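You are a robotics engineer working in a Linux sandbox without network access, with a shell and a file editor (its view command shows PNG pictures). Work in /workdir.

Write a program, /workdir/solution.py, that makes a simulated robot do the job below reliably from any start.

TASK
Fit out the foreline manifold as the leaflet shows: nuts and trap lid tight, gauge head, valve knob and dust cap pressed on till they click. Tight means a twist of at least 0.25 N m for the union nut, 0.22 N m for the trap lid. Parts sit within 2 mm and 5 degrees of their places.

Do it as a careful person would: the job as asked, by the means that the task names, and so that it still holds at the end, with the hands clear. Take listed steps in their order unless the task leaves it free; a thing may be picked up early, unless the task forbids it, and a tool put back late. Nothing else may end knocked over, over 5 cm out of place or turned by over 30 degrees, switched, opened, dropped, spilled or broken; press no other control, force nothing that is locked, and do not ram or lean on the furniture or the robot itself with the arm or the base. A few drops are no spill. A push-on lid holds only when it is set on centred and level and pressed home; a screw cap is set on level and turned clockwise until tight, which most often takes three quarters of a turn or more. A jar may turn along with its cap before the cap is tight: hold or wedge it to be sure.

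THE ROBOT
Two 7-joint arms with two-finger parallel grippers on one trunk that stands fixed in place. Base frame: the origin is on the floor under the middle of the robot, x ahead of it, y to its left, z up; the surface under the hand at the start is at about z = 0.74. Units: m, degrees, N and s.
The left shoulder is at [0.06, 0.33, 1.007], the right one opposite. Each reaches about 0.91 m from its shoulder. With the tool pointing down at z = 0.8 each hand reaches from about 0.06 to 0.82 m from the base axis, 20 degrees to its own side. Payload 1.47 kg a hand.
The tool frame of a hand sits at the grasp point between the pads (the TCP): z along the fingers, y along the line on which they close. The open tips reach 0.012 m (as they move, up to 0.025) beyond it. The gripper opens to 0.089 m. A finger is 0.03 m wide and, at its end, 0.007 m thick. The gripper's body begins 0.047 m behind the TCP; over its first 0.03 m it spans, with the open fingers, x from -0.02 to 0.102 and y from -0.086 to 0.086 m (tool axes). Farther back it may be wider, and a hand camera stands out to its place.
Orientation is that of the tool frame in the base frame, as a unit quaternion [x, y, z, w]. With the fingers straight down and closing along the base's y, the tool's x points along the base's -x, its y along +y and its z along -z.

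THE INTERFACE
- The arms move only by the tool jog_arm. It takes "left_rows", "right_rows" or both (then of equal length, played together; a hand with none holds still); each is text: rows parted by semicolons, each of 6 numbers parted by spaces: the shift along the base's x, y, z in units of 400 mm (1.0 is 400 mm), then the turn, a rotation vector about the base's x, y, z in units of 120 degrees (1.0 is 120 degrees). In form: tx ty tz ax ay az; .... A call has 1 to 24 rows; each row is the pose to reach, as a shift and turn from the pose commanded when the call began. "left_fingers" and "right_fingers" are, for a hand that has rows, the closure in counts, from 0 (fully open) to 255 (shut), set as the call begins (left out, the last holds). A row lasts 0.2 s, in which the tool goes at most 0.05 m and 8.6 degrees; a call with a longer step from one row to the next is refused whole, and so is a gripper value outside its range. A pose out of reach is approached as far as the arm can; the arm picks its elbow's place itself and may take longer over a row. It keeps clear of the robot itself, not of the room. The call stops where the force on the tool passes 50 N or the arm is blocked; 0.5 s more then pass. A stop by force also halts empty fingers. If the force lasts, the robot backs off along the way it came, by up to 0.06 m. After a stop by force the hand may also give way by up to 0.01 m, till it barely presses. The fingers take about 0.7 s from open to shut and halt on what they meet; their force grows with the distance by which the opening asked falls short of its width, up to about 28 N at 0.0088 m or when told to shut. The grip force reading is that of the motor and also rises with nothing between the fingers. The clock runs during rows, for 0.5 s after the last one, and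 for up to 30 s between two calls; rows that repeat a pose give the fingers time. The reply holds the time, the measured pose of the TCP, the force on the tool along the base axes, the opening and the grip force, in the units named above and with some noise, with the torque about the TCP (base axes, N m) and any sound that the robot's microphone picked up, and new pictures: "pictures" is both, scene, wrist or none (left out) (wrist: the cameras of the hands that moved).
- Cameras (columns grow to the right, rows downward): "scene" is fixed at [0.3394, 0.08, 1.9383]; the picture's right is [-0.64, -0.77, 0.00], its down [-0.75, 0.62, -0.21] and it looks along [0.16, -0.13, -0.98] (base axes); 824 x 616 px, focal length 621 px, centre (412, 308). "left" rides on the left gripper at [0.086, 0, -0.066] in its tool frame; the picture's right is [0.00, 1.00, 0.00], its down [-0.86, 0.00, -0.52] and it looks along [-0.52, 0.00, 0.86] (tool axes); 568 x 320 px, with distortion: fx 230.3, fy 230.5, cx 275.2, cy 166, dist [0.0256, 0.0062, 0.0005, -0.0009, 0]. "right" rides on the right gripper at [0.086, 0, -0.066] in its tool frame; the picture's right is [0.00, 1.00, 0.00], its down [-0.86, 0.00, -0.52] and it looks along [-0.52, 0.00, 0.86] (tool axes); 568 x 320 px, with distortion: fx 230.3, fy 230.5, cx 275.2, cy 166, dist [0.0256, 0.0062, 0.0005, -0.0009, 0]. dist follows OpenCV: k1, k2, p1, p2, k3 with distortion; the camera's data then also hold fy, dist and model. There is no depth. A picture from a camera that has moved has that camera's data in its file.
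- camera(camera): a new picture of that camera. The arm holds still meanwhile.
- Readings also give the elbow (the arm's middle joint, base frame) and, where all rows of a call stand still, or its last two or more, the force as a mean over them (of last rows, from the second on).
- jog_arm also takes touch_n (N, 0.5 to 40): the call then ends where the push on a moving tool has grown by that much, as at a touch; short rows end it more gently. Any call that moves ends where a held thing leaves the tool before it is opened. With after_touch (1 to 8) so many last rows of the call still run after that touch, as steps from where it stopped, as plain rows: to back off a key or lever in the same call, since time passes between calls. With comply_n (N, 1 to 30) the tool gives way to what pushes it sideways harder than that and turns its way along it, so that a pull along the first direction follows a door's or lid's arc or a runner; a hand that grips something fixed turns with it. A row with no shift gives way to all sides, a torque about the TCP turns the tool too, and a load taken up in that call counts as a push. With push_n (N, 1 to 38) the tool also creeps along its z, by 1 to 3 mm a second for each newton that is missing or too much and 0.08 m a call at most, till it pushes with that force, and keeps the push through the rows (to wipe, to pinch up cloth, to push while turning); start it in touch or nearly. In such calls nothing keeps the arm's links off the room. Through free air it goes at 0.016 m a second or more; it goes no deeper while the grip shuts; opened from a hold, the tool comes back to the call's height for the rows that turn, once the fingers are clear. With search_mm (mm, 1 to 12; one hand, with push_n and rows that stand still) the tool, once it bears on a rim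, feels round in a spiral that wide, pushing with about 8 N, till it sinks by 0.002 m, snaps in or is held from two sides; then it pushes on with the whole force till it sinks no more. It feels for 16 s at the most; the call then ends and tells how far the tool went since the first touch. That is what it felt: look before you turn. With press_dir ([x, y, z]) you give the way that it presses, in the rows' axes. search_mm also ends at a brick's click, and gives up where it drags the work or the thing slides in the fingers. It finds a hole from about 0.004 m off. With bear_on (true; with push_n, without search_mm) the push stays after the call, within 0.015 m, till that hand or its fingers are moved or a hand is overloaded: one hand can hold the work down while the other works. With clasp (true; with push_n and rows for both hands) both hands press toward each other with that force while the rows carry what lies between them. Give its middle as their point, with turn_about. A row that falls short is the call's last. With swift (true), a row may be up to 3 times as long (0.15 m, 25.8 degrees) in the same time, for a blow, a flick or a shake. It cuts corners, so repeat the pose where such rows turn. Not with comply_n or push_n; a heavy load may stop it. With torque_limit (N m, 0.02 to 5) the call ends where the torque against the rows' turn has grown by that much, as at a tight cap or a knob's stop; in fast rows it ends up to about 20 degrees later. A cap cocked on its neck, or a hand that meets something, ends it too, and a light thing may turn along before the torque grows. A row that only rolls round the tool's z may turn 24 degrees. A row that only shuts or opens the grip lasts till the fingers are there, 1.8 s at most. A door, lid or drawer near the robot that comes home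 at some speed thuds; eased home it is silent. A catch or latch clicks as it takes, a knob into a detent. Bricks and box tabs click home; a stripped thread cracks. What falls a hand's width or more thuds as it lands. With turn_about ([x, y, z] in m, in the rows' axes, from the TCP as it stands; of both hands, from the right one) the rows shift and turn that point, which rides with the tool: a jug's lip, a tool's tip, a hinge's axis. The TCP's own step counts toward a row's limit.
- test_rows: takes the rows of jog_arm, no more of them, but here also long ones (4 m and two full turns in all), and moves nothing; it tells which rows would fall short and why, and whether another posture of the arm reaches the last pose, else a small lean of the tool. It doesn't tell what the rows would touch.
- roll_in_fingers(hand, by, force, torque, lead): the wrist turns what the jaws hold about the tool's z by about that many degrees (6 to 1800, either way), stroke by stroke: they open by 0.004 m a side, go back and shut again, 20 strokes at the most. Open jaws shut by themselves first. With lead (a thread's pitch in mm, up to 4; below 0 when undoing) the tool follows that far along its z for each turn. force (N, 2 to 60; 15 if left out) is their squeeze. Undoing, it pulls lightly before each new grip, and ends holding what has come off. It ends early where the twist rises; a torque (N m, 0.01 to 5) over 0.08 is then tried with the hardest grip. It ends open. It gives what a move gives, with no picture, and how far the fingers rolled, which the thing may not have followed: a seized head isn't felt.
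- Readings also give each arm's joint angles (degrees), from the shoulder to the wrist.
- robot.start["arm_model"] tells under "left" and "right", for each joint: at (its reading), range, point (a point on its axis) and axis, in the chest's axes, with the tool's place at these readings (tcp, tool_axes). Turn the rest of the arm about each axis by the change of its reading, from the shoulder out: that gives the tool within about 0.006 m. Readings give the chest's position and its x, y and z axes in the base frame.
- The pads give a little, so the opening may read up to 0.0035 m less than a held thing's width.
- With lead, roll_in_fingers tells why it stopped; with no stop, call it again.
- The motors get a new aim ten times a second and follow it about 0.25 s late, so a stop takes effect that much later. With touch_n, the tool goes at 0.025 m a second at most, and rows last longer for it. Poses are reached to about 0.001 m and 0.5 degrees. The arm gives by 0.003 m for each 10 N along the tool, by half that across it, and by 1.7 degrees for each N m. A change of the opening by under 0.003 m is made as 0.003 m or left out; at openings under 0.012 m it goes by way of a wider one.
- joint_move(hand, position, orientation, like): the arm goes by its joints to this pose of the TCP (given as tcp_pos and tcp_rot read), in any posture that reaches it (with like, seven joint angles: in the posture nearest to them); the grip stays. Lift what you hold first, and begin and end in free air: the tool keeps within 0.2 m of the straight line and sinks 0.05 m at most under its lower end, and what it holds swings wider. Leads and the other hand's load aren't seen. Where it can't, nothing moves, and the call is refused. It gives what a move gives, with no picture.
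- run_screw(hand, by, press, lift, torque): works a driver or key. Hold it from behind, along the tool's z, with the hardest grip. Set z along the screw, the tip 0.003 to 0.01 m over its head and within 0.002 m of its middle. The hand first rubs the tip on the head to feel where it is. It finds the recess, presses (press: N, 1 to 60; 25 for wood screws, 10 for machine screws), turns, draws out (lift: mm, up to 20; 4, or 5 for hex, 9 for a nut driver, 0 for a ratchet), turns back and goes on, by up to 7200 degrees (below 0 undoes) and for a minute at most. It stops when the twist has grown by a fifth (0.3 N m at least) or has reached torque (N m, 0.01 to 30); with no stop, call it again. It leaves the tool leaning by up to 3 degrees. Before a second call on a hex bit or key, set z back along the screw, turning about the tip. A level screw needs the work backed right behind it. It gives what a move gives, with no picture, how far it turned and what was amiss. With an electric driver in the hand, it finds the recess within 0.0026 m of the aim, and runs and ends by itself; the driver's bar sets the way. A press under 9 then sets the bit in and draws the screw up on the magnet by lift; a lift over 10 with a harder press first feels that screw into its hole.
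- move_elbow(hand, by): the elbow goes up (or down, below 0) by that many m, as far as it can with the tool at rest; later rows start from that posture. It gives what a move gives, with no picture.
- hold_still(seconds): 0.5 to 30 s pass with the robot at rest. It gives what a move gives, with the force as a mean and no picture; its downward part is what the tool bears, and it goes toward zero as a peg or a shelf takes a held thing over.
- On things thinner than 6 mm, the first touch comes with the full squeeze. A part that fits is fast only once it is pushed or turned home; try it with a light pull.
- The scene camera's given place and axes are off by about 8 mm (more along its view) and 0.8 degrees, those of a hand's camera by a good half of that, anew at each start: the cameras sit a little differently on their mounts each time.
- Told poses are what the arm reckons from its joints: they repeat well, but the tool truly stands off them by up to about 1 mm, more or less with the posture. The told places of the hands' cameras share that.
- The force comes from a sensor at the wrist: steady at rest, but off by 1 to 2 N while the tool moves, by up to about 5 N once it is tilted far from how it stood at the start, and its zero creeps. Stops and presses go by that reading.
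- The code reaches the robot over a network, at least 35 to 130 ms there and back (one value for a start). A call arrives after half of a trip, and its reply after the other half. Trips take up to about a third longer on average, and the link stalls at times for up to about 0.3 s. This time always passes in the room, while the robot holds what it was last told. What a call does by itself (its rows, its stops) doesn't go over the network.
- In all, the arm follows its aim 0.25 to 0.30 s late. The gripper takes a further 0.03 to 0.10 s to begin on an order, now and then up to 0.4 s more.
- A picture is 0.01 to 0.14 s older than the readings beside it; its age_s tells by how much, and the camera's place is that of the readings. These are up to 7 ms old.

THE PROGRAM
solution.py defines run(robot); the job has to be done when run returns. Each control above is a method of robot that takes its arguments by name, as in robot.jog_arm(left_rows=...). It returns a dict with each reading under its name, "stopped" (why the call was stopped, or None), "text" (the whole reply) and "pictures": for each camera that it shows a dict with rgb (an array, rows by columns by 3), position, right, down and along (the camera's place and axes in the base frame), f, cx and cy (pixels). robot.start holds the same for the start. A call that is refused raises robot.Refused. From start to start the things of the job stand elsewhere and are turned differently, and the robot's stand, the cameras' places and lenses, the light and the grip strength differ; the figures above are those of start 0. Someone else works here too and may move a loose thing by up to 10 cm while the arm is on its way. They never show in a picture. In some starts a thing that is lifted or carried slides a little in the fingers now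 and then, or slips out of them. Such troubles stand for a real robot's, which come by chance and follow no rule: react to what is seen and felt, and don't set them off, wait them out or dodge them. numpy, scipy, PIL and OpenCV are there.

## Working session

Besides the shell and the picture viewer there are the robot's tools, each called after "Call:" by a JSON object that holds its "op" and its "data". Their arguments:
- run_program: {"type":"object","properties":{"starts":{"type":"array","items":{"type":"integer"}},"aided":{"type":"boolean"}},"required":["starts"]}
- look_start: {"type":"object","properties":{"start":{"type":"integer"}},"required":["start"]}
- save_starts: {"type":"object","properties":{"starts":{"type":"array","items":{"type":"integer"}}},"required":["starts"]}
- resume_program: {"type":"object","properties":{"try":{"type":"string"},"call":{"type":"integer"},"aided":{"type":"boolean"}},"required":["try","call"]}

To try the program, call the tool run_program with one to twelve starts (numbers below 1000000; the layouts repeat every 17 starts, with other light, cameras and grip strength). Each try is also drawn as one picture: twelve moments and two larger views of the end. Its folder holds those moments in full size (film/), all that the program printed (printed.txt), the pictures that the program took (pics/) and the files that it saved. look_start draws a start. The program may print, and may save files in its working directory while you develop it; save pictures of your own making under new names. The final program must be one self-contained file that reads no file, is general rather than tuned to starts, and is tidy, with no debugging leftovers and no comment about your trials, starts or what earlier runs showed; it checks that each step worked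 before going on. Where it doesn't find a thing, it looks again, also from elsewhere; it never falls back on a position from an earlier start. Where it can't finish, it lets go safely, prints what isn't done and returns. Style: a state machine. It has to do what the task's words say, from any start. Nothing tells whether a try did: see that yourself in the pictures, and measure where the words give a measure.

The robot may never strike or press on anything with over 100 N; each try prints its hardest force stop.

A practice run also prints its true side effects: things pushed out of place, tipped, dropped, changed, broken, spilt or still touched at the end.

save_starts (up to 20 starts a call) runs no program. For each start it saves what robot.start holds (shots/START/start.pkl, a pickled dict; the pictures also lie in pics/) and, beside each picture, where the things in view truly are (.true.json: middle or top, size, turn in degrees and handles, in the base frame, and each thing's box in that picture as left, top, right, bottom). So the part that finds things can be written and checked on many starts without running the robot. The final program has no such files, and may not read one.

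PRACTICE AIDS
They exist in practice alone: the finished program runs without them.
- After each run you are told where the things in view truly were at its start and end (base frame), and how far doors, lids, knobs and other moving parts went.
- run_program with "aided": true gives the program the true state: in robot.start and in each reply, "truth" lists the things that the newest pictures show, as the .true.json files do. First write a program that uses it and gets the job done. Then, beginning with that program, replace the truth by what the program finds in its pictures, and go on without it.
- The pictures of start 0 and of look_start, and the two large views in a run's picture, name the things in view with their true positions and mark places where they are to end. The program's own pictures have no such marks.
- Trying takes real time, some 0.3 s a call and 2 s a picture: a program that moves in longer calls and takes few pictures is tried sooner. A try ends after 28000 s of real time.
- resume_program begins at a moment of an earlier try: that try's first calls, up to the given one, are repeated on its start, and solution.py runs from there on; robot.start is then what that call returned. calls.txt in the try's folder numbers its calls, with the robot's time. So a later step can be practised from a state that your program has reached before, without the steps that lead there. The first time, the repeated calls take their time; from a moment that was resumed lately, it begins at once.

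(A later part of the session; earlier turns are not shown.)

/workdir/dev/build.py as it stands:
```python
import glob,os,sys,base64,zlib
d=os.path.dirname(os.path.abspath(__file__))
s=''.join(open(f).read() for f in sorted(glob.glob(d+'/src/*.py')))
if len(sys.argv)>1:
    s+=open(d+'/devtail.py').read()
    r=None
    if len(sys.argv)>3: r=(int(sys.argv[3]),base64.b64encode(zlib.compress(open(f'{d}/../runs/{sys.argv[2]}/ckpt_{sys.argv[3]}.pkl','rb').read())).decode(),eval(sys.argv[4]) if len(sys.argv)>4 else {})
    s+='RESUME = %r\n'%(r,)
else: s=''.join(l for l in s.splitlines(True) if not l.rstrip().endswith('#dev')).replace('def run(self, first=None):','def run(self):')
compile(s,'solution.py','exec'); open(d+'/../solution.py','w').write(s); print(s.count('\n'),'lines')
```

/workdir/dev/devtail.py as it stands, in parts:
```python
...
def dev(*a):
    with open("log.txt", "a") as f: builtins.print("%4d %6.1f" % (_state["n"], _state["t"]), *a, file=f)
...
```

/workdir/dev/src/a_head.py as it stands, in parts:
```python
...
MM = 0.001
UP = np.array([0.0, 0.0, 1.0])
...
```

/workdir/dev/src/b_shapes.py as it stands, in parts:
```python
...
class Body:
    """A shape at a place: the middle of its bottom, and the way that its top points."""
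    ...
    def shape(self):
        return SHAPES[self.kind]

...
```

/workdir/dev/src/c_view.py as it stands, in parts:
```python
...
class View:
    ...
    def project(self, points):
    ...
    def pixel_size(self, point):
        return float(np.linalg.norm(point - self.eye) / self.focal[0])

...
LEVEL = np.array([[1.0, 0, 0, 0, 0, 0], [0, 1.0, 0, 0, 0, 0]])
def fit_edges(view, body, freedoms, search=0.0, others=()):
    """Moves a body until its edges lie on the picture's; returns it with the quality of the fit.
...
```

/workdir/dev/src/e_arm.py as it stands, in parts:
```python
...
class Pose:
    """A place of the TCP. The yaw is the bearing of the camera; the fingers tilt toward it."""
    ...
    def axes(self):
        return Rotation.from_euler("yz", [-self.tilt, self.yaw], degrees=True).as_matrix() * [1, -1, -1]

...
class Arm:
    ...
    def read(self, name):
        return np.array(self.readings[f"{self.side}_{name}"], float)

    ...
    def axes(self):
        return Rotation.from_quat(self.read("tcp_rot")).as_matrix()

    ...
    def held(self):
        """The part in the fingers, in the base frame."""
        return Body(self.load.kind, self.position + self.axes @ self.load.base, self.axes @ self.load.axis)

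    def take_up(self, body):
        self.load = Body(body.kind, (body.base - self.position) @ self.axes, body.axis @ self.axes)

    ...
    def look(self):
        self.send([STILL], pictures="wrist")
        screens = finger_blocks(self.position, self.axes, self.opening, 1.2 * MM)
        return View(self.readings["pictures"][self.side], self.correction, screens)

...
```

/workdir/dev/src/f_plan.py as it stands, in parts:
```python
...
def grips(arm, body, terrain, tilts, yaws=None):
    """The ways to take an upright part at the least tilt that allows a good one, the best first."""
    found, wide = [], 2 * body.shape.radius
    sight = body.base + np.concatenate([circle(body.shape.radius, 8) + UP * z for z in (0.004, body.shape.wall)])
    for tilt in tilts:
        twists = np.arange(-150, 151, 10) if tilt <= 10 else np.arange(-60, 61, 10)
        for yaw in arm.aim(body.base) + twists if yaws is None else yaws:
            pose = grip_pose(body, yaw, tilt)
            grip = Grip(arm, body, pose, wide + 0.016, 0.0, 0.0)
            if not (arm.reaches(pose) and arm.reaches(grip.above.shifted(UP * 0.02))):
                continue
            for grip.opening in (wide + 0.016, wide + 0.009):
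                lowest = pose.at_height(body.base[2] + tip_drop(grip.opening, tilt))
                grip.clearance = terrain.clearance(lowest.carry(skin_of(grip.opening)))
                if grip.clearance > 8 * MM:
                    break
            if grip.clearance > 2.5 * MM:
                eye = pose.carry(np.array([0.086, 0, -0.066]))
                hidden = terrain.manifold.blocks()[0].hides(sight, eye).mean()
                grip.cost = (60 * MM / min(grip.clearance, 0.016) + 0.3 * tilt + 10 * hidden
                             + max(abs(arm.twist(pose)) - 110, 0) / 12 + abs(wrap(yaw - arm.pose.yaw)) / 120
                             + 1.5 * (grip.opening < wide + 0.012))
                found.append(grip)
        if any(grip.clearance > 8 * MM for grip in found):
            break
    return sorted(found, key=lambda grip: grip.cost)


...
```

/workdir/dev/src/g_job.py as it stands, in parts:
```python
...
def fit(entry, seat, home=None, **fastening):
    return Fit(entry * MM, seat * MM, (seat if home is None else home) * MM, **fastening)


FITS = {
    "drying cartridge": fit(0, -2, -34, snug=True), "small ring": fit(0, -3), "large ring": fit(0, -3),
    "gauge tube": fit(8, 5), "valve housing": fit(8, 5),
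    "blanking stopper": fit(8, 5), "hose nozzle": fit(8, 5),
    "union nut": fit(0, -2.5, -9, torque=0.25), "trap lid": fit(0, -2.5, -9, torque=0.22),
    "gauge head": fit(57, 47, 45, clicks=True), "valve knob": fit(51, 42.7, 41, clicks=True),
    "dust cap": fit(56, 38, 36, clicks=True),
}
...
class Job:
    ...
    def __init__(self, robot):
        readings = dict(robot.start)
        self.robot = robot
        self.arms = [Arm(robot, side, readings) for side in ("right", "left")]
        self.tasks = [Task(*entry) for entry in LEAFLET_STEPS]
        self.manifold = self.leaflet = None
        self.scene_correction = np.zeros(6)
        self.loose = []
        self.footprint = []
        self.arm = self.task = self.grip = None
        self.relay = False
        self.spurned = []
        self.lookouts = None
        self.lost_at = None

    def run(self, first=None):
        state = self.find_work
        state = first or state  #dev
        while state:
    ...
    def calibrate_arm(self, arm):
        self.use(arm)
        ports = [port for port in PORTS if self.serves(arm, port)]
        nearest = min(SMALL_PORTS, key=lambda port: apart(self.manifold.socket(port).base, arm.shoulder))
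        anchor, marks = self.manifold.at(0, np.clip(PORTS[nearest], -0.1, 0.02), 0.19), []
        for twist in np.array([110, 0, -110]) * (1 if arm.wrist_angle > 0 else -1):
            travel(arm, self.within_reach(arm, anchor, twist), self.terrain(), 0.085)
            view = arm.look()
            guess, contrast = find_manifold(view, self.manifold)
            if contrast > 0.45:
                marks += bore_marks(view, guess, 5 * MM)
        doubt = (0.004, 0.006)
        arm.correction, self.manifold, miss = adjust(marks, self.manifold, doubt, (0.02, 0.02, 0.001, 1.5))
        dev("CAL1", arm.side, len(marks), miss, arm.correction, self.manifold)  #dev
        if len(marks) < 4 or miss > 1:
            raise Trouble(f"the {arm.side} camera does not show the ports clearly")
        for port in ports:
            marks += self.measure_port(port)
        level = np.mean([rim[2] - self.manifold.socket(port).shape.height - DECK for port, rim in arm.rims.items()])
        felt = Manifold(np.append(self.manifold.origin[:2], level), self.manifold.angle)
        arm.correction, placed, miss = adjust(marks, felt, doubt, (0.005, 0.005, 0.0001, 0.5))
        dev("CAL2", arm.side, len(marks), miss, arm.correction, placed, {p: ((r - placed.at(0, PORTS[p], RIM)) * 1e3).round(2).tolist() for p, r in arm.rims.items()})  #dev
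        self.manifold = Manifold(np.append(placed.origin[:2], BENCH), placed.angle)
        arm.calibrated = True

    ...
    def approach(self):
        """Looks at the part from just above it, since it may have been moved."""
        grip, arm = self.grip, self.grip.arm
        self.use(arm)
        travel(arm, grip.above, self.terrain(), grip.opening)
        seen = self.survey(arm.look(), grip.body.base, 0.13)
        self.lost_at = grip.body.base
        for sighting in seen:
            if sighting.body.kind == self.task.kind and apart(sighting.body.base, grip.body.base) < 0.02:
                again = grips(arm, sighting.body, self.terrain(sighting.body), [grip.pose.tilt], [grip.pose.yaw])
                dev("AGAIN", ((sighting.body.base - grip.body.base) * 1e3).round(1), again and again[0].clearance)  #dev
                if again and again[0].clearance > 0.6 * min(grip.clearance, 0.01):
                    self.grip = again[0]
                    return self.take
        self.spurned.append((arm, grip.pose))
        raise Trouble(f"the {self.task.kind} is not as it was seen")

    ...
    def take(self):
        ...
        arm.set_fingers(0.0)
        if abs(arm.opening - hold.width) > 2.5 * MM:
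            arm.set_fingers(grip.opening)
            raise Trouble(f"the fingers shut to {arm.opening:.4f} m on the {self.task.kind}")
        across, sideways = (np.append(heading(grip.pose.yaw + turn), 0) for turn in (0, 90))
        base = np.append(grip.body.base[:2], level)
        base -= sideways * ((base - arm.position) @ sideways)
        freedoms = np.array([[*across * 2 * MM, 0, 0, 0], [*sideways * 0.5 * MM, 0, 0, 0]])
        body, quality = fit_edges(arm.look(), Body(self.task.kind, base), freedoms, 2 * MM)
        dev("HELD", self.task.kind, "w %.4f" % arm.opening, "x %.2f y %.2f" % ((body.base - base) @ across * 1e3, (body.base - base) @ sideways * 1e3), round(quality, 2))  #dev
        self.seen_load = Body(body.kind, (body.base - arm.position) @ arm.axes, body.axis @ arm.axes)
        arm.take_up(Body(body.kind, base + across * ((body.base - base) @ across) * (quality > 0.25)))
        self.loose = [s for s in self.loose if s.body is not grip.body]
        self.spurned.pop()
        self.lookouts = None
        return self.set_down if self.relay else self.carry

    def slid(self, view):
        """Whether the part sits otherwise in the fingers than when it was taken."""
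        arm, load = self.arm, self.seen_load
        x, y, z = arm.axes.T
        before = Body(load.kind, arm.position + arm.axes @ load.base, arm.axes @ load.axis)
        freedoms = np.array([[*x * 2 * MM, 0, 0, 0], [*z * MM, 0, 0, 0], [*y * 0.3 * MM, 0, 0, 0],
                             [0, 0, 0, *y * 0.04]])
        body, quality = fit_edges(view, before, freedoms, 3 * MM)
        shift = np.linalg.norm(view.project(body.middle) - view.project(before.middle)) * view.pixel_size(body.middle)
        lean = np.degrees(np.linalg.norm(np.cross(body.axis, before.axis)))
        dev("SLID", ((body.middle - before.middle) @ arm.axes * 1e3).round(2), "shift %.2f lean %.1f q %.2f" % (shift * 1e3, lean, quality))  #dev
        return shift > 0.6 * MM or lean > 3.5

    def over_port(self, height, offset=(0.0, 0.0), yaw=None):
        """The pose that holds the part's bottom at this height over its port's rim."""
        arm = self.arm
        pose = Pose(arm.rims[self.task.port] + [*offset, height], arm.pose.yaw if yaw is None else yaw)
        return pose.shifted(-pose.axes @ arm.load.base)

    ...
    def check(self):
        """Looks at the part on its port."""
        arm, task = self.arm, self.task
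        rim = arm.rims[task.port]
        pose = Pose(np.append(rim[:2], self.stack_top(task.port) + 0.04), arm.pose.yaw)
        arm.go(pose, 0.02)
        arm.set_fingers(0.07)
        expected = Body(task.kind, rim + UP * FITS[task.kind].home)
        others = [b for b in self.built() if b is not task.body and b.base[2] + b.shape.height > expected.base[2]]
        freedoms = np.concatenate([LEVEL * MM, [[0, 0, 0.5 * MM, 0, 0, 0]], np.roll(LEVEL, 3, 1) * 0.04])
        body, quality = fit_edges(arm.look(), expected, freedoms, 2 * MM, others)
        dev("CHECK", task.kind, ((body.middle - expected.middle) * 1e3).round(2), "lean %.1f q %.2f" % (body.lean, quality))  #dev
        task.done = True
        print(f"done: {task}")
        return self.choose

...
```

View /workdir/runs/015_start8/film.png

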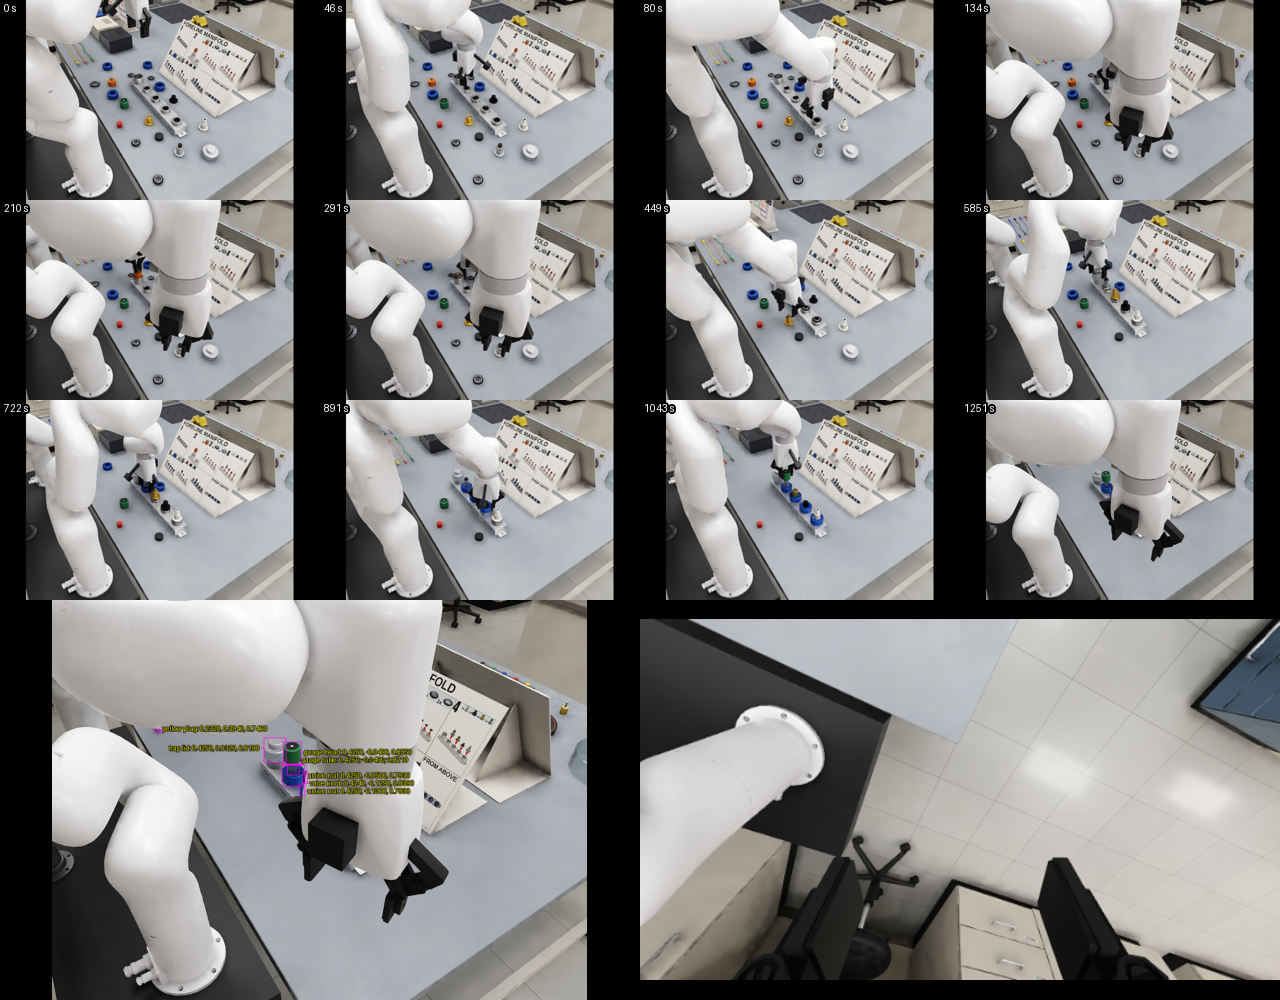

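```bash
cd /workdir/dev
python - <<'E'
def sub(f,a,b,n=1):
    s=open(f).read(); assert a in s,(f,a); open(f,'w').write(s.replace(a,b,n))
g='src/g_job.py'
sub(g,'''    "gauge head": fit(57, 47, 45, clicks=True), "valve knob": fit(51, 42.7, 41, clicks=True),
    "dust cap": fit(56, 38, 36, clicks=True),''','''    "gauge head": fit(56.5, 55, 47, clicks=True), "valve knob": fit(51, 43, 41.5, clicks=True),
    "dust cap": fit(56, 37, 35.5, clicks=True),''')
sub(g,'''        body, quality = fit_edges(arm.look(), Body(self.task.kind, base), freedoms, 2 * MM)
''','''        view = arm.look()
        body, quality = fit_edges(view, Body(self.task.kind, base), freedoms, 2 * MM)
''')
sub(g,'''        self.seen_load = Body(body.kind, (body.base - arm.position) @ arm.axes, body.axis @ arm.axes)
        arm.take_up(Body(body.kind, base + across * ((body.base - base) @ across) * (quality > 0.25)))
''','''        arm.take_up(Body(body.kind, base + across * ((body.base - base) @ across) * (quality > 0.25)))
        self.as_taken = self.in_fingers(view)
''')
s=open(g).read(); i=s.index('    def slid(self, view):'); j=s.index('    def over_port(')
s=s[:i]+'''    def in_fingers(self, view):
        """Where the held part's bottom and top show in the picture, with the quality of the fit."""
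        x, y, z = self.arm.axes.T
        freedoms = np.array([[*x * 2 * MM, 0, 0, 0], [*y * MM, 0, 0, 0], [*z * 0.5 * MM, 0, 0, 0],
                             [0, 0, 0, *y * 0.03]])
        body, quality = fit_edges(view, self.arm.held, freedoms, 3 * MM)
        return view.project(np.array([body.base, body.base + body.axis * body.shape.height])), quality

    def slid(self, view):
        """Whether the part sits otherwise in the fingers than when it was taken."""
        (before, clear), (now, quality) = self.as_taken, self.in_fingers(view)
        shift = np.abs(now - before)[:, 1].max() * view.pixel_size(self.arm.held.middle)
        dev("SLID", (now - before).round(2).tolist(), "shift %.2f q %.2f %.2f" % (shift * 1e3, clear, quality))  #dev
        return shift > 0.6 * MM or quality < 0.65 * clear

'''+s[j:]
s=s.replace('''        pose = Pose(arm.rims[self.task.port] + [*offset, height],''','''        offset = np.add(offset, self.stems.get(self.task.port, 0.0))
        pose = Pose(arm.rims[self.task.port] + [*offset, height],''')
s=s.replace('''        self.lost_at = None

''','''        self.lost_at = None
        self.as_taken = None
        self.stems = {}

''',1)
s=s.replace('''        body, quality = fit_edges(arm.look(), expected, freedoms, 2 * MM, others)
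''','''        view = arm.look()
        body, quality = fit_edges(view, expected, freedoms, 2 * MM, others)
        if task.kind == "union nut":
            kind = next(other.kind for other in self.tasks if other.port == task.port and other.step == 4)
            stem, clear = fit_edges(view, Body(kind, rim + UP * FITS[kind].home), LEVEL * MM, 2 * MM, [body])
            self.stems[task.port] = (stem.base - rim)[:2].clip(-1.3 * MM, 1.3 * MM) * (clear > 0.3)
            dev("STEM", kind, ((stem.base - rim) * 1e3).round(2), round(clear, 2))  #dev
''')
s=s.replace('''                    return self.take
        self.spurned.append((arm, grip.pose))
''','''                    return self.take
        self.spurned.append((arm, grip.pose))
''')
open(g,'w').write(s)
sub('src/f_plan.py','np.arange(-150, 151, 10) if','np.arange(-140, 141, 10) if')
E
python build.py dev
```

```text
1817 lines
```

Call:
{"op": "run_program", "data": {"starts": [0,1,2,3,4,9,10,14], "aided": true}}

```text
start 0: the program ran to its end; ended at 835 s after 498 calls; force stops 0; side effects: none; picture: runs/016_start0/film.png
truly, at the start (base frame, m): small centring ring middle [0.511, 0.255, 0.745], turned -144.0 degrees; gauge tube middle [0.76, -0.162, 0.766], turned -23.0 degrees; small centring ring middle [0.766, -0.029, 0.745], turned 54.0 degrees; valve housing middle [0.574, -0.007, 0.763], turned -149.0 degrees; small centring ring middle [0.49, -0.319, 0.745], turned 146.0 degrees; blanking stopper middle [0.873, -0.435, 0.756], turned 163.0 degrees; small centring ring middle [0.812, 0.136, 0.745], turned 20.0 degrees; hose nozzle middle [0.786, -0.273, 0.765], turned 32.0 degrees; drying cartridge middle [0.756, 0.213, 0.763], turned 0.0 degrees; large centring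 ring middle [0.67, 0.24, 0.745], turned 176.0 degrees; union nut middle [0.681, 0.109, 0.752], turned -176.0 degrees; union nut middle [0.506, 0.125, 0.752], turned -63.0 degrees; union nut middle [0.501, -0.065, 0.752], turned -96.0 degrees; union nut middle [0.6, 0.121, 0.752], turned 167.0 degrees; gauge head middle [0.51, -0.249, 0.758], turned 42.0 degrees; valve knob middle [0.696, -0.409, 0.748], turned 164.0 degrees
truly, at the end (base frame, m): small centring ring middle [0.675, -0.131, 0.792], turned -61.0 degrees; gauge tube middle [0.76, -0.162, 0.766], turned -23.0 degrees; small centring ring middle [0.675, -0.21, 0.792], turned 150.0 degrees; valve housing middle [0.675, -0.131, 0.818], turned 159.0 degrees; small centring ring middle [0.675, -0.05, 0.792], turned 144.0 degrees; blanking stopper middle [0.675, -0.21, 0.811], turned -124.0 degrees; hose nozzle middle [0.674, -0.29, 0.82], turned 122.0 degrees; drying cartridge middle [0.675, 0.032, 0.797], turned -60.0 degrees; large centring ring middle [0.675, 0.032, 0.81], turned 173.0 degrees; union nut middle [0.681, 0.109, 0.752], turned -176.0 degrees; union nut middle [0.506, 0.125, 0.752], turned -63.0 degrees; union nut middle [0.501, -0.065, 0.752], turned -96.0 degrees; union nut middle [0.6, 0.121, 0.752], turned 167.0 degrees; gauge head middle [0.51, -0.249, 0.758], turned 42.0 degrees; valve knob middle [0.696, -0.409, 0.748], turned 164.0 degrees; dust cap middle [0.581, -0.529, 0.752], turned 101.0 degrees
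done 9;  setback: the gauge tube is not as it was seen | setback: the gauge tube is not to be seen | setback: the gauge tube is not as it was seen | setback: the gauge tube is not as it was seen | setback: the gauge tube is not as it was seen

start 1: the program ran to its end; ended at 1833 s after 1151 calls; force stops 0; side effects: none; picture: runs/016_start1/film.png
truly, at the start (base frame, m): small centring ring middle [0.38, 0.049, 0.745], turned -70.0 degrees; gauge tube middle [0.429, -0.098, 0.766], turned -109.0 degrees; small centring ring middle [0.661, 0.209, 0.745], turned 48.0 degrees; valve housing middle [0.547, -0.291, 0.763], turned 36.0 degrees; small centring ring middle [0.67, 0.039, 0.745], turned 127.0 degrees; blanking stopper middle [0.671, -0.102, 0.756], turned -172.0 degrees; small centring ring middle [0.493, 0.09, 0.745], turned 104.0 degrees; hose nozzle middle [0.432, -0.259, 0.765], turned -135.0 degrees; drying cartridge middle [0.405, 0.357, 0.763], turned 16.0 degrees; large centring ring middle [0.494, 0.351, 0.745], turned 124.0 degrees; union nut middle [0.436, 0.249, 0.752], turned -119.0 degrees; union nut middle [0.752, 0.382, 0.752], turned -123.0 degrees; union nut middle [0.477, 0.161, 0.752], turned -146.0 degrees; union nut middle [0.339, -0.044, 0.752], turned 50.0 degrees; gauge head middle [0.461, 0.007, 0.758], turned 116.0 degrees; valve knob middle [0.374, -0.171, 0.748], turned -133.0 degrees
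truly, at the end (base frame, m): 
done 13;  setback: the union nut has slid in the fingers | setback: the union nut has slid in the fingers | setback: the union nut on the pump port does not go on | setback: the union nut has slid in the fingers | setback: the union nut is not as it was seen

start 2: the program ran to its end; ended at 1303 s after 862 calls; force stops 0; side effects: none; picture: runs/016_start2/film.png
truly, at the start (base frame, m): small centring ring middle [0.428, 0.233, 0.745], turned 134.0 degrees; gauge tube middle [0.409, -0.179, 0.766], turned -93.0 degrees; small centring ring middle [0.339, 0.488, 0.745], turned -99.0 degrees; valve housing middle [0.338, -0.27, 0.763], turned 98.0 degrees; small centring ring middle [0.644, -0.078, 0.745], turned 103.0 degrees; blanking stopper middle [0.458, -0.308, 0.756], turned 121.0 degrees; small centring ring middle [0.625, 0.229, 0.745], turned 0.0 degrees; hose nozzle middle [0.607, 0.075, 0.765], turned 36.0 degrees; drying cartridge middle [0.584, 0.361, 0.763], turned -50.0 degrees; large centring ring middle [0.414, 0.422, 0.745], turned 93.0 degrees; union nut middle [0.354, 0.332, 0.752], turned 114.0 degrees; union nut middle [0.516, 0.497, 0.752], turned -163.0 degrees; union nut middle [0.287, 0.149, 0.752], turned -170.0 degrees; union nut middle [0.405, 0.131, 0.752], turned -148.0 degrees; gauge head middle [0.4, -0.015, 0.758], turned 77.0 degrees; valve knob middle [0.342, -0.205, 0.748], turned -103.0 degrees
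truly, at the end (base frame, m): gauge tube middle [0.525, 0.15, 0.821], turned -67.0 degrees; valve housing middle [0.525, 0.071, 0.818], turned 96.0 degrees; blanking stopper middle [0.525, -0.009, 0.811], turned 121.0 degrees; hose nozzle middle [0.525, -0.09, 0.82], turned -20.0 degrees; union nut middle [0.525, -0.01, 0.793], turned 100.0 degrees; union nut middle [0.525, -0.09, 0.793], turned -158.0 degrees; union nut middle [0.525, 0.07, 0.793], turned 155.0 degrees; union nut middle [0.525, 0.15, 0.793], turned -161.0 degrees; gauge head middle [0.525, 0.15, 0.855], turned 73.0 degrees; valve knob middle [0.525, 0.071, 0.839], turned -103.0 degrees; dust cap middle [0.525, -0.09, 0.837], turned -95.0 degrees; trap lid middle [0.525, 0.232, 0.819], turned -56.0 degrees; yellow plug middle [0.332, 0.594, 0.746], turned 0.0 degrees; orange plug middle [0.374, 0.594, 0.746], turned 0.0 degrees; green plug middle [0.416, 0.594, 0.746], turned 0.0 degrees
done 18;  setback: the blanking stopper has slid in the fingers | setback: the blanking stopper has slid in the fingers | setback: the blanking stopper has slid in the fingers | setback: the blanking stopper has slid in the fingers | the manifold is fitted out

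start 3: the program ran to its end; ended at 1604 s after 955 calls; force stops 0; side effects: none; picture: runs/016_start3/film.png
truly, at the start (base frame, m): small centring ring middle [0.551, 0.142, 0.745], turned 135.0 degrees; gauge tube middle [0.617, -0.304, 0.766], turned 39.0 degrees; small centring ring middle [0.424, 0.377, 0.745], turned -42.0 degrees; valve housing middle [0.798, 0.127, 0.763], turned 81.0 degrees; small centring ring middle [0.575, 0.238, 0.745], turned -92.0 degrees; blanking stopper middle [0.429, -0.389, 0.756], turned -151.0 degrees; small centring ring middle [0.534, -0.155, 0.745], turned -178.0 degrees; hose nozzle middle [0.699, -0.107, 0.765], turned -45.0 degrees; drying cartridge middle [0.637, 0.3, 0.763], turned -137.0 degrees; large centring ring middle [0.707, -0.007, 0.745], turned -95.0 degrees; union nut middle [0.719, 0.368, 0.752], turned -54.0 degrees; union nut middle [0.464, 0.188, 0.752], turned 95.0 degrees; union nut middle [0.426, 0.076, 0.752], turned -94.0 degrees; union nut middle [0.488, -0.023, 0.752], turned -175.0 degrees; gauge head middle [0.506, -0.217, 0.758], turned -173.0 degrees; valve knob middle [0.547, -0.366, 0.748], turned 127.0 degrees
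truly, at the end (base frame, m): gauge tube middle [0.625, 0.05, 0.821], turned -123.0 degrees; valve housing middle [0.625, -0.031, 0.818], turned 8.0 degrees; blanking stopper middle [0.626, -0.11, 0.811], turned -38.0 degrees; hose nozzle middle [0.626, -0.19, 0.82], turned -94.0 degrees; union nut middle [0.625, -0.19, 0.793], turned -113.0 degrees; union nut middle [0.625, -0.11, 0.793], turned 43.0 degrees; union nut middle [0.625, -0.03, 0.793], turned -123.0 degrees; union nut middle [0.625, 0.05, 0.793], turned -172.0 degrees; gauge head middle [0.625, 0.05, 0.855], turned -109.0 degrees; valve knob middle [0.625, -0.031, 0.839], turned -99.0 degrees; dust cap middle [0.626, -0.19, 0.837], turned 178.0 degrees; trap lid middle [0.625, 0.132, 0.819], turned 156.0 degrees; yellow plug middle [0.432, 0.494, 0.746], turned 0.0 degrees; orange plug middle [0.474, 0.494, 0.746], turned 0.0 degrees
done 18;  setback: the union nut has slid in the fingers | setback: the trap lid is not as it was seen | setback: the trap lid is not as it was seen | setback: the valve knob has slid in the fingers | the manifold is fitted out

start 4: the program ran to its end; ended at 929 s after 601 calls; force stops 0; side effects: none; picture: runs/016_start4/film.png
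truly, at the start (base frame, m): small centring ring middle [0.569, -0.109, 0.745], turned 101.0 degrees; gauge tube middle [0.668, -0.3, 0.766], turned -170.0 degrees; small centring ring middle [0.56, 0.189, 0.745], turned 39.0 degrees; valve housing middle [0.566, -0.208, 0.763], turned -48.0 degrees; small centring ring middle [0.493, -0.148, 0.745], turned 74.0 degrees; blanking stopper middle [0.516, -0.4, 0.756], turned 26.0 degrees; small centring ring middle [0.587, -0.301, 0.745], turned -169.0 degrees; hose nozzle middle [0.774, -0.004, 0.765], turned -138.0 degrees; drying cartridge middle [0.585, 0.348, 0.763], turned 140.0 degrees; large centring ring middle [0.785, 0.316, 0.745], turned -107.0 degrees; union nut middle [0.667, 0.311, 0.752], turned 135.0 degrees; union nut middle [0.522, 0.078, 0.752], turned -112.0 degrees; union nut middle [0.568, -0.015, 0.752], turned -84.0 degrees; union nut middle [0.779, 0.144, 0.752], turned 35.0 degrees; gauge head middle [0.497, -0.259, 0.758], turned -76.0 degrees; valve knob middle [0.597, -0.408, 0.748], turned -21.0 degrees
truly, at the end (base frame, m): gauge tube middle [0.675, 0.05, 0.821], turned -146.0 degrees; small centring ring middle [0.675, 0.05, 0.792], turned 37.0 degrees; valve housing middle [0.676, -0.03, 0.818], turned -12.0 degrees; blanking stopper middle [0.675, -0.109, 0.811], turned 24.0 degrees; hose nozzle middle [0.676, -0.19, 0.82], turned -143.0 degrees; drying cartridge middle [0.676, 0.132, 0.798], turned 38.0 degrees; large centring ring middle [0.675, 0.131, 0.81], turned -145.0 degrees; union nut middle [0.667, 0.311, 0.752], turned 135.0 degrees; union nut middle [0.522, 0.078, 0.752], turned -112.0 degrees; union nut middle [0.568, -0.015, 0.752], turned -84.0 degrees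; union nut middle [0.779, 0.144, 0.752], turned 35.0 degrees; gauge head middle [0.497, -0.259, 0.758], turned -76.0 degrees; valve knob middle [0.597, -0.408, 0.748], turned -21.0 degrees; dust cap middle [0.511, -0.333, 0.752], turned 109.0 degrees; trap lid middle [0.725, -0.383, 0.761], turned -35.0 degrees; yellow plug middle [0.482, 0.494, 0.746], turned 0.0 degrees
done 9;  setback: the gauge tube left the fingers | setback: the gauge tube is not as it was seen | setback: the gauge tube has slid in the fingers | setback: the gauge tube has slid in the fingers | setback: the gauge tube has slid in the fingers

start 9: the program ran to its end; ended at 1817 s after 1106 calls; force stops 0; side effects: none; picture: runs/016_start9/film.png
truly, at the start (base frame, m): small centring ring middle [0.501, 0.239, 0.745], turned -111.0 degrees; gauge tube middle [0.479, -0.087, 0.766], turned 2.0 degrees; small centring ring middle [0.467, -0.014, 0.745], turned 161.0 degrees; valve housing middle [0.403, 0.092, 0.763], turned 163.0 degrees; small centring ring middle [0.388, -0.027, 0.745], turned -145.0 degrees; blanking stopper middle [0.399, -0.099, 0.756], turned 175.0 degrees; small centring ring middle [0.653, 0.164, 0.745], turned -104.0 degrees; hose nozzle middle [0.505, -0.197, 0.765], turned -54.0 degrees; drying cartridge middle [0.707, 0.282, 0.763], turned 49.0 degrees; large centring ring middle [0.61, 0.362, 0.745], turned 158.0 degrees; union nut middle [0.443, 0.403, 0.752], turned -113.0 degrees; union nut middle [0.487, 0.125, 0.752], turned -110.0 degrees; union nut middle [0.643, 0.048, 0.752], turned -152.0 degrees; union nut middle [0.427, 0.317, 0.752], turned 132.0 degrees; gauge head middle [0.651, -0.075, 0.758], turned -79.0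 degrees; valve knob middle [0.419, -0.262, 0.748], turned -163.0 degrees
truly, at the end (base frame, m): gauge tube middle [0.575, 0.1, 0.821], turned 131.0 degrees; valve housing middle [0.576, 0.02, 0.818], turned -172.0 degrees; blanking stopper middle [0.576, -0.061, 0.811], turned -135.0 degrees; hose nozzle middle [0.575, -0.14, 0.82], turned -145.0 degrees; union nut middle [0.575, -0.14, 0.793], turned -148.0 degrees; union nut middle [0.575, 0.1, 0.793], turned -172.0 degrees; union nut middle [0.575, 0.02, 0.793], turned 120.0 degrees; union nut middle [0.575, -0.06, 0.793], turned 99.0 degrees; gauge head middle [0.651, -0.075, 0.758], turned -79.0 degrees; valve knob middle [0.576, 0.021, 0.84], turned 169.0 degrees; dust cap middle [0.426, -0.2, 0.752], turned 167.0 degrees; trap lid middle [0.575, 0.182, 0.819], turned -118.0 degrees; yellow plug middle [0.382, 0.544, 0.746], turned 0.0 degrees; orange plug middle [0.424, 0.544, 0.746], turned 0.0 degrees; green plug middle [0.466, 0.544, 0.746], turned 0.0 degrees
done 15;  setback: the valve knob has slid in the fingers | setback: the valve knob has slid in the fingers | setback: the valve knob has slid in the fingers | setback: the valve knob has slid in the fingers | setback: the valve knob has slid in the fingers

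start 10: the program ran to its end; ended at 965 s after 562 calls; force stops 0; side effects: none; picture: runs/016_start10/film.png
truly, at the start (base frame, m): small centring ring middle [0.486, 0.239, 0.745], turned 20.0 degrees; gauge tube middle [0.896, -0.318, 0.766], turned -134.0 degrees; small centring ring middle [0.759, -0.043, 0.745], turned 156.0 degrees; valve housing middle [0.574, -0.162, 0.763], turned 14.0 degrees; small centring ring middle [0.5, -0.099, 0.745], turned 19.0 degrees; blanking stopper middle [0.692, -0.447, 0.756], turned -139.0 degrees; small centring ring middle [0.593, -0.092, 0.745], turned -17.0 degrees; hose nozzle middle [0.581, -0.015, 0.765], turned 142.0 degrees; drying cartridge middle [0.756, -0.13, 0.763], turned 128.0 degrees; large centring ring middle [0.599, 0.111, 0.745], turned 9.0 degrees; union nut middle [0.734, 0.187, 0.752], turned -57.0 degrees; union nut middle [0.645, 0.205, 0.752], turned -71.0 degrees; union nut middle [0.518, 0.068, 0.752], turned -57.0 degrees; union nut middle [0.492, -0.027, 0.752], turned -71.0 degrees; gauge head middle [0.472, -0.289, 0.758], turned -157.0 degrees; valve knob middle [0.754, -0.239, 0.748], turned -159.0 degrees
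truly, at the end (base frame, m): gauge tube middle [0.977, -0.304, 0.766], turned -106.0 degrees; valve housing middle [0.675, -0.079, 0.818], turned -34.0 degrees; small centring ring middle [0.675, 0.0, 0.792], turned 17.0 degrees; blanking stopper middle [0.675, -0.16, 0.811], turned -57.0 degrees; hose nozzle middle [0.675, -0.241, 0.82], turned 80.0 degrees; drying cartridge middle [0.675, 0.082, 0.797], turned 130.0 degrees; large centring ring middle [0.675, 0.081, 0.81], turned 81.0 degrees; union nut middle [0.734, 0.187, 0.752], turned -57.0 degrees; union nut middle [0.645, 0.205, 0.752], turned -71.0 degrees; union nut middle [0.518, 0.068, 0.752], turned -57.0 degrees; union nut middle [0.492, -0.027, 0.752], turned -71.0 degrees; gauge head middle [0.472, -0.289, 0.758], turned -157.0 degrees; valve knob middle [0.754, -0.239, 0.748], turned -159.0 degrees; dust cap middle [0.555, -0.493, 0.752], turned 41.0 degrees; trap lid middle [0.562, -0.359, 0.761], turned -52.0 degrees; yellow plug middle [0.482, 0.444, 0.746], turned 0.0 degrees
done 9;  setback: the gauge tube is not to be seen | setback: no hand can get at the gauge tube | setback: the gauge tube is not to be seen | setback: no hand can get at the gauge tube | setback: the gauge tube is not to be seen

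start 14: the program ran to its end; ended at 198 s after 96 calls; force stops 0; side effects: none; picture: runs/016_start14/film.png
truly, at the start (base frame, m): small centring ring middle [0.696, -0.095, 0.745], turned -123.0 degrees; gauge tube middle [0.492, -0.81, 0.766], turned 76.0 degrees; small centring ring middle [0.618, -0.092, 0.745], turned 94.0 degrees; valve housing middle [0.471, -0.697, 0.763], turned -129.0 degrees; small centring ring middle [0.47, -0.584, 0.745], turned 1.0 degrees; blanking stopper middle [0.542, -0.596, 0.756], turned -174.0 degrees; small centring ring middle [0.74, -0.327, 0.745], turned -102.0 degrees; hose nozzle middle [0.696, -0.428, 0.765], turned -149.0 degrees; drying cartridge middle [0.574, -0.291, 0.763], turned -158.0 degrees; large centring ring middle [0.462, -0.176, 0.745], turned -66.0 degrees; union nut middle [0.52, -0.076, 0.752], turned 166.0 degrees; union nut middle [0.51, -0.516, 0.752], turned 61.0 degrees; union nut middle [0.436, -0.387, 0.752], turned -143.0 degrees; union nut middle [0.551, -0.362, 0.752], turned 86.0 degrees; gauge head middle [0.427, -0.483, 0.758], turned 164.0 degrees; valve knob middle [0.726, -0.58, 0.748], turned 153.0 degrees
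truly, at the end (base frame, m): small centring ring middle [0.696, -0.095, 0.745], turned -123.0 degrees; gauge tube middle [0.492, -0.81, 0.766], turned 76.0 degrees; small centring ring middle [0.618, -0.092, 0.745], turned 94.0 degrees; valve housing middle [0.471, -0.697, 0.763], turned -129.0 degrees; small centring ring middle [0.47, -0.584, 0.745], turned 1.0 degrees; blanking stopper middle [0.542, -0.596, 0.756], turned -174.0 degrees; small centring ring middle [0.74, -0.327, 0.745], turned -102.0 degrees; hose nozzle middle [0.696, -0.428, 0.765], turned -149.0 degrees; drying cartridge middle [0.574, -0.291, 0.763], turned -158.0 degrees; large centring ring middle [0.462, -0.176, 0.745], turned -66.0 degrees; union nut middle [0.52, -0.076, 0.752], turned 166.0 degrees; union nut middle [0.51, -0.516, 0.752], turned 61.0 degrees; union nut middle [0.436, -0.387, 0.752], turned -143.0 degrees; union nut middle [0.551, -0.362, 0.752], turned 86.0 degrees; gauge head middle [0.427, -0.483, 0.758], turned 164.0 degrees; valve knob middle [0.726, -0.58, 0.748], turned 153.0 degrees
done 0;  setback: the drying cartridge is not as it was seen | setback: the drying cartridge is not as it was seen | setback: no hand can get at the drying cartridge | setback: the drying cartridge is not as it was seen | setback: the drying cartridge is not as it was seen
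```

```bash
cd /workdir/dev; wc -l src/*; ls ../runs | tail -20
```

```text
   45 src/a_head.py
  268 src/b_shapes.py
  148 src/c_view.py
  262 src/d_find.py
  223 src/e_arm.py
  180 src/f_plan.py
  642 src/g_job.py
 1768 total
010_start14
010_start17
010_start3
011_start0
011_start2
011_start8
012_start8
013_start8
014_start10
014_start2
014_start8
015_start8
016_start0
016_start1
016_start10
016_start14
016_start2
016_start3
016_start4
016_start9
```

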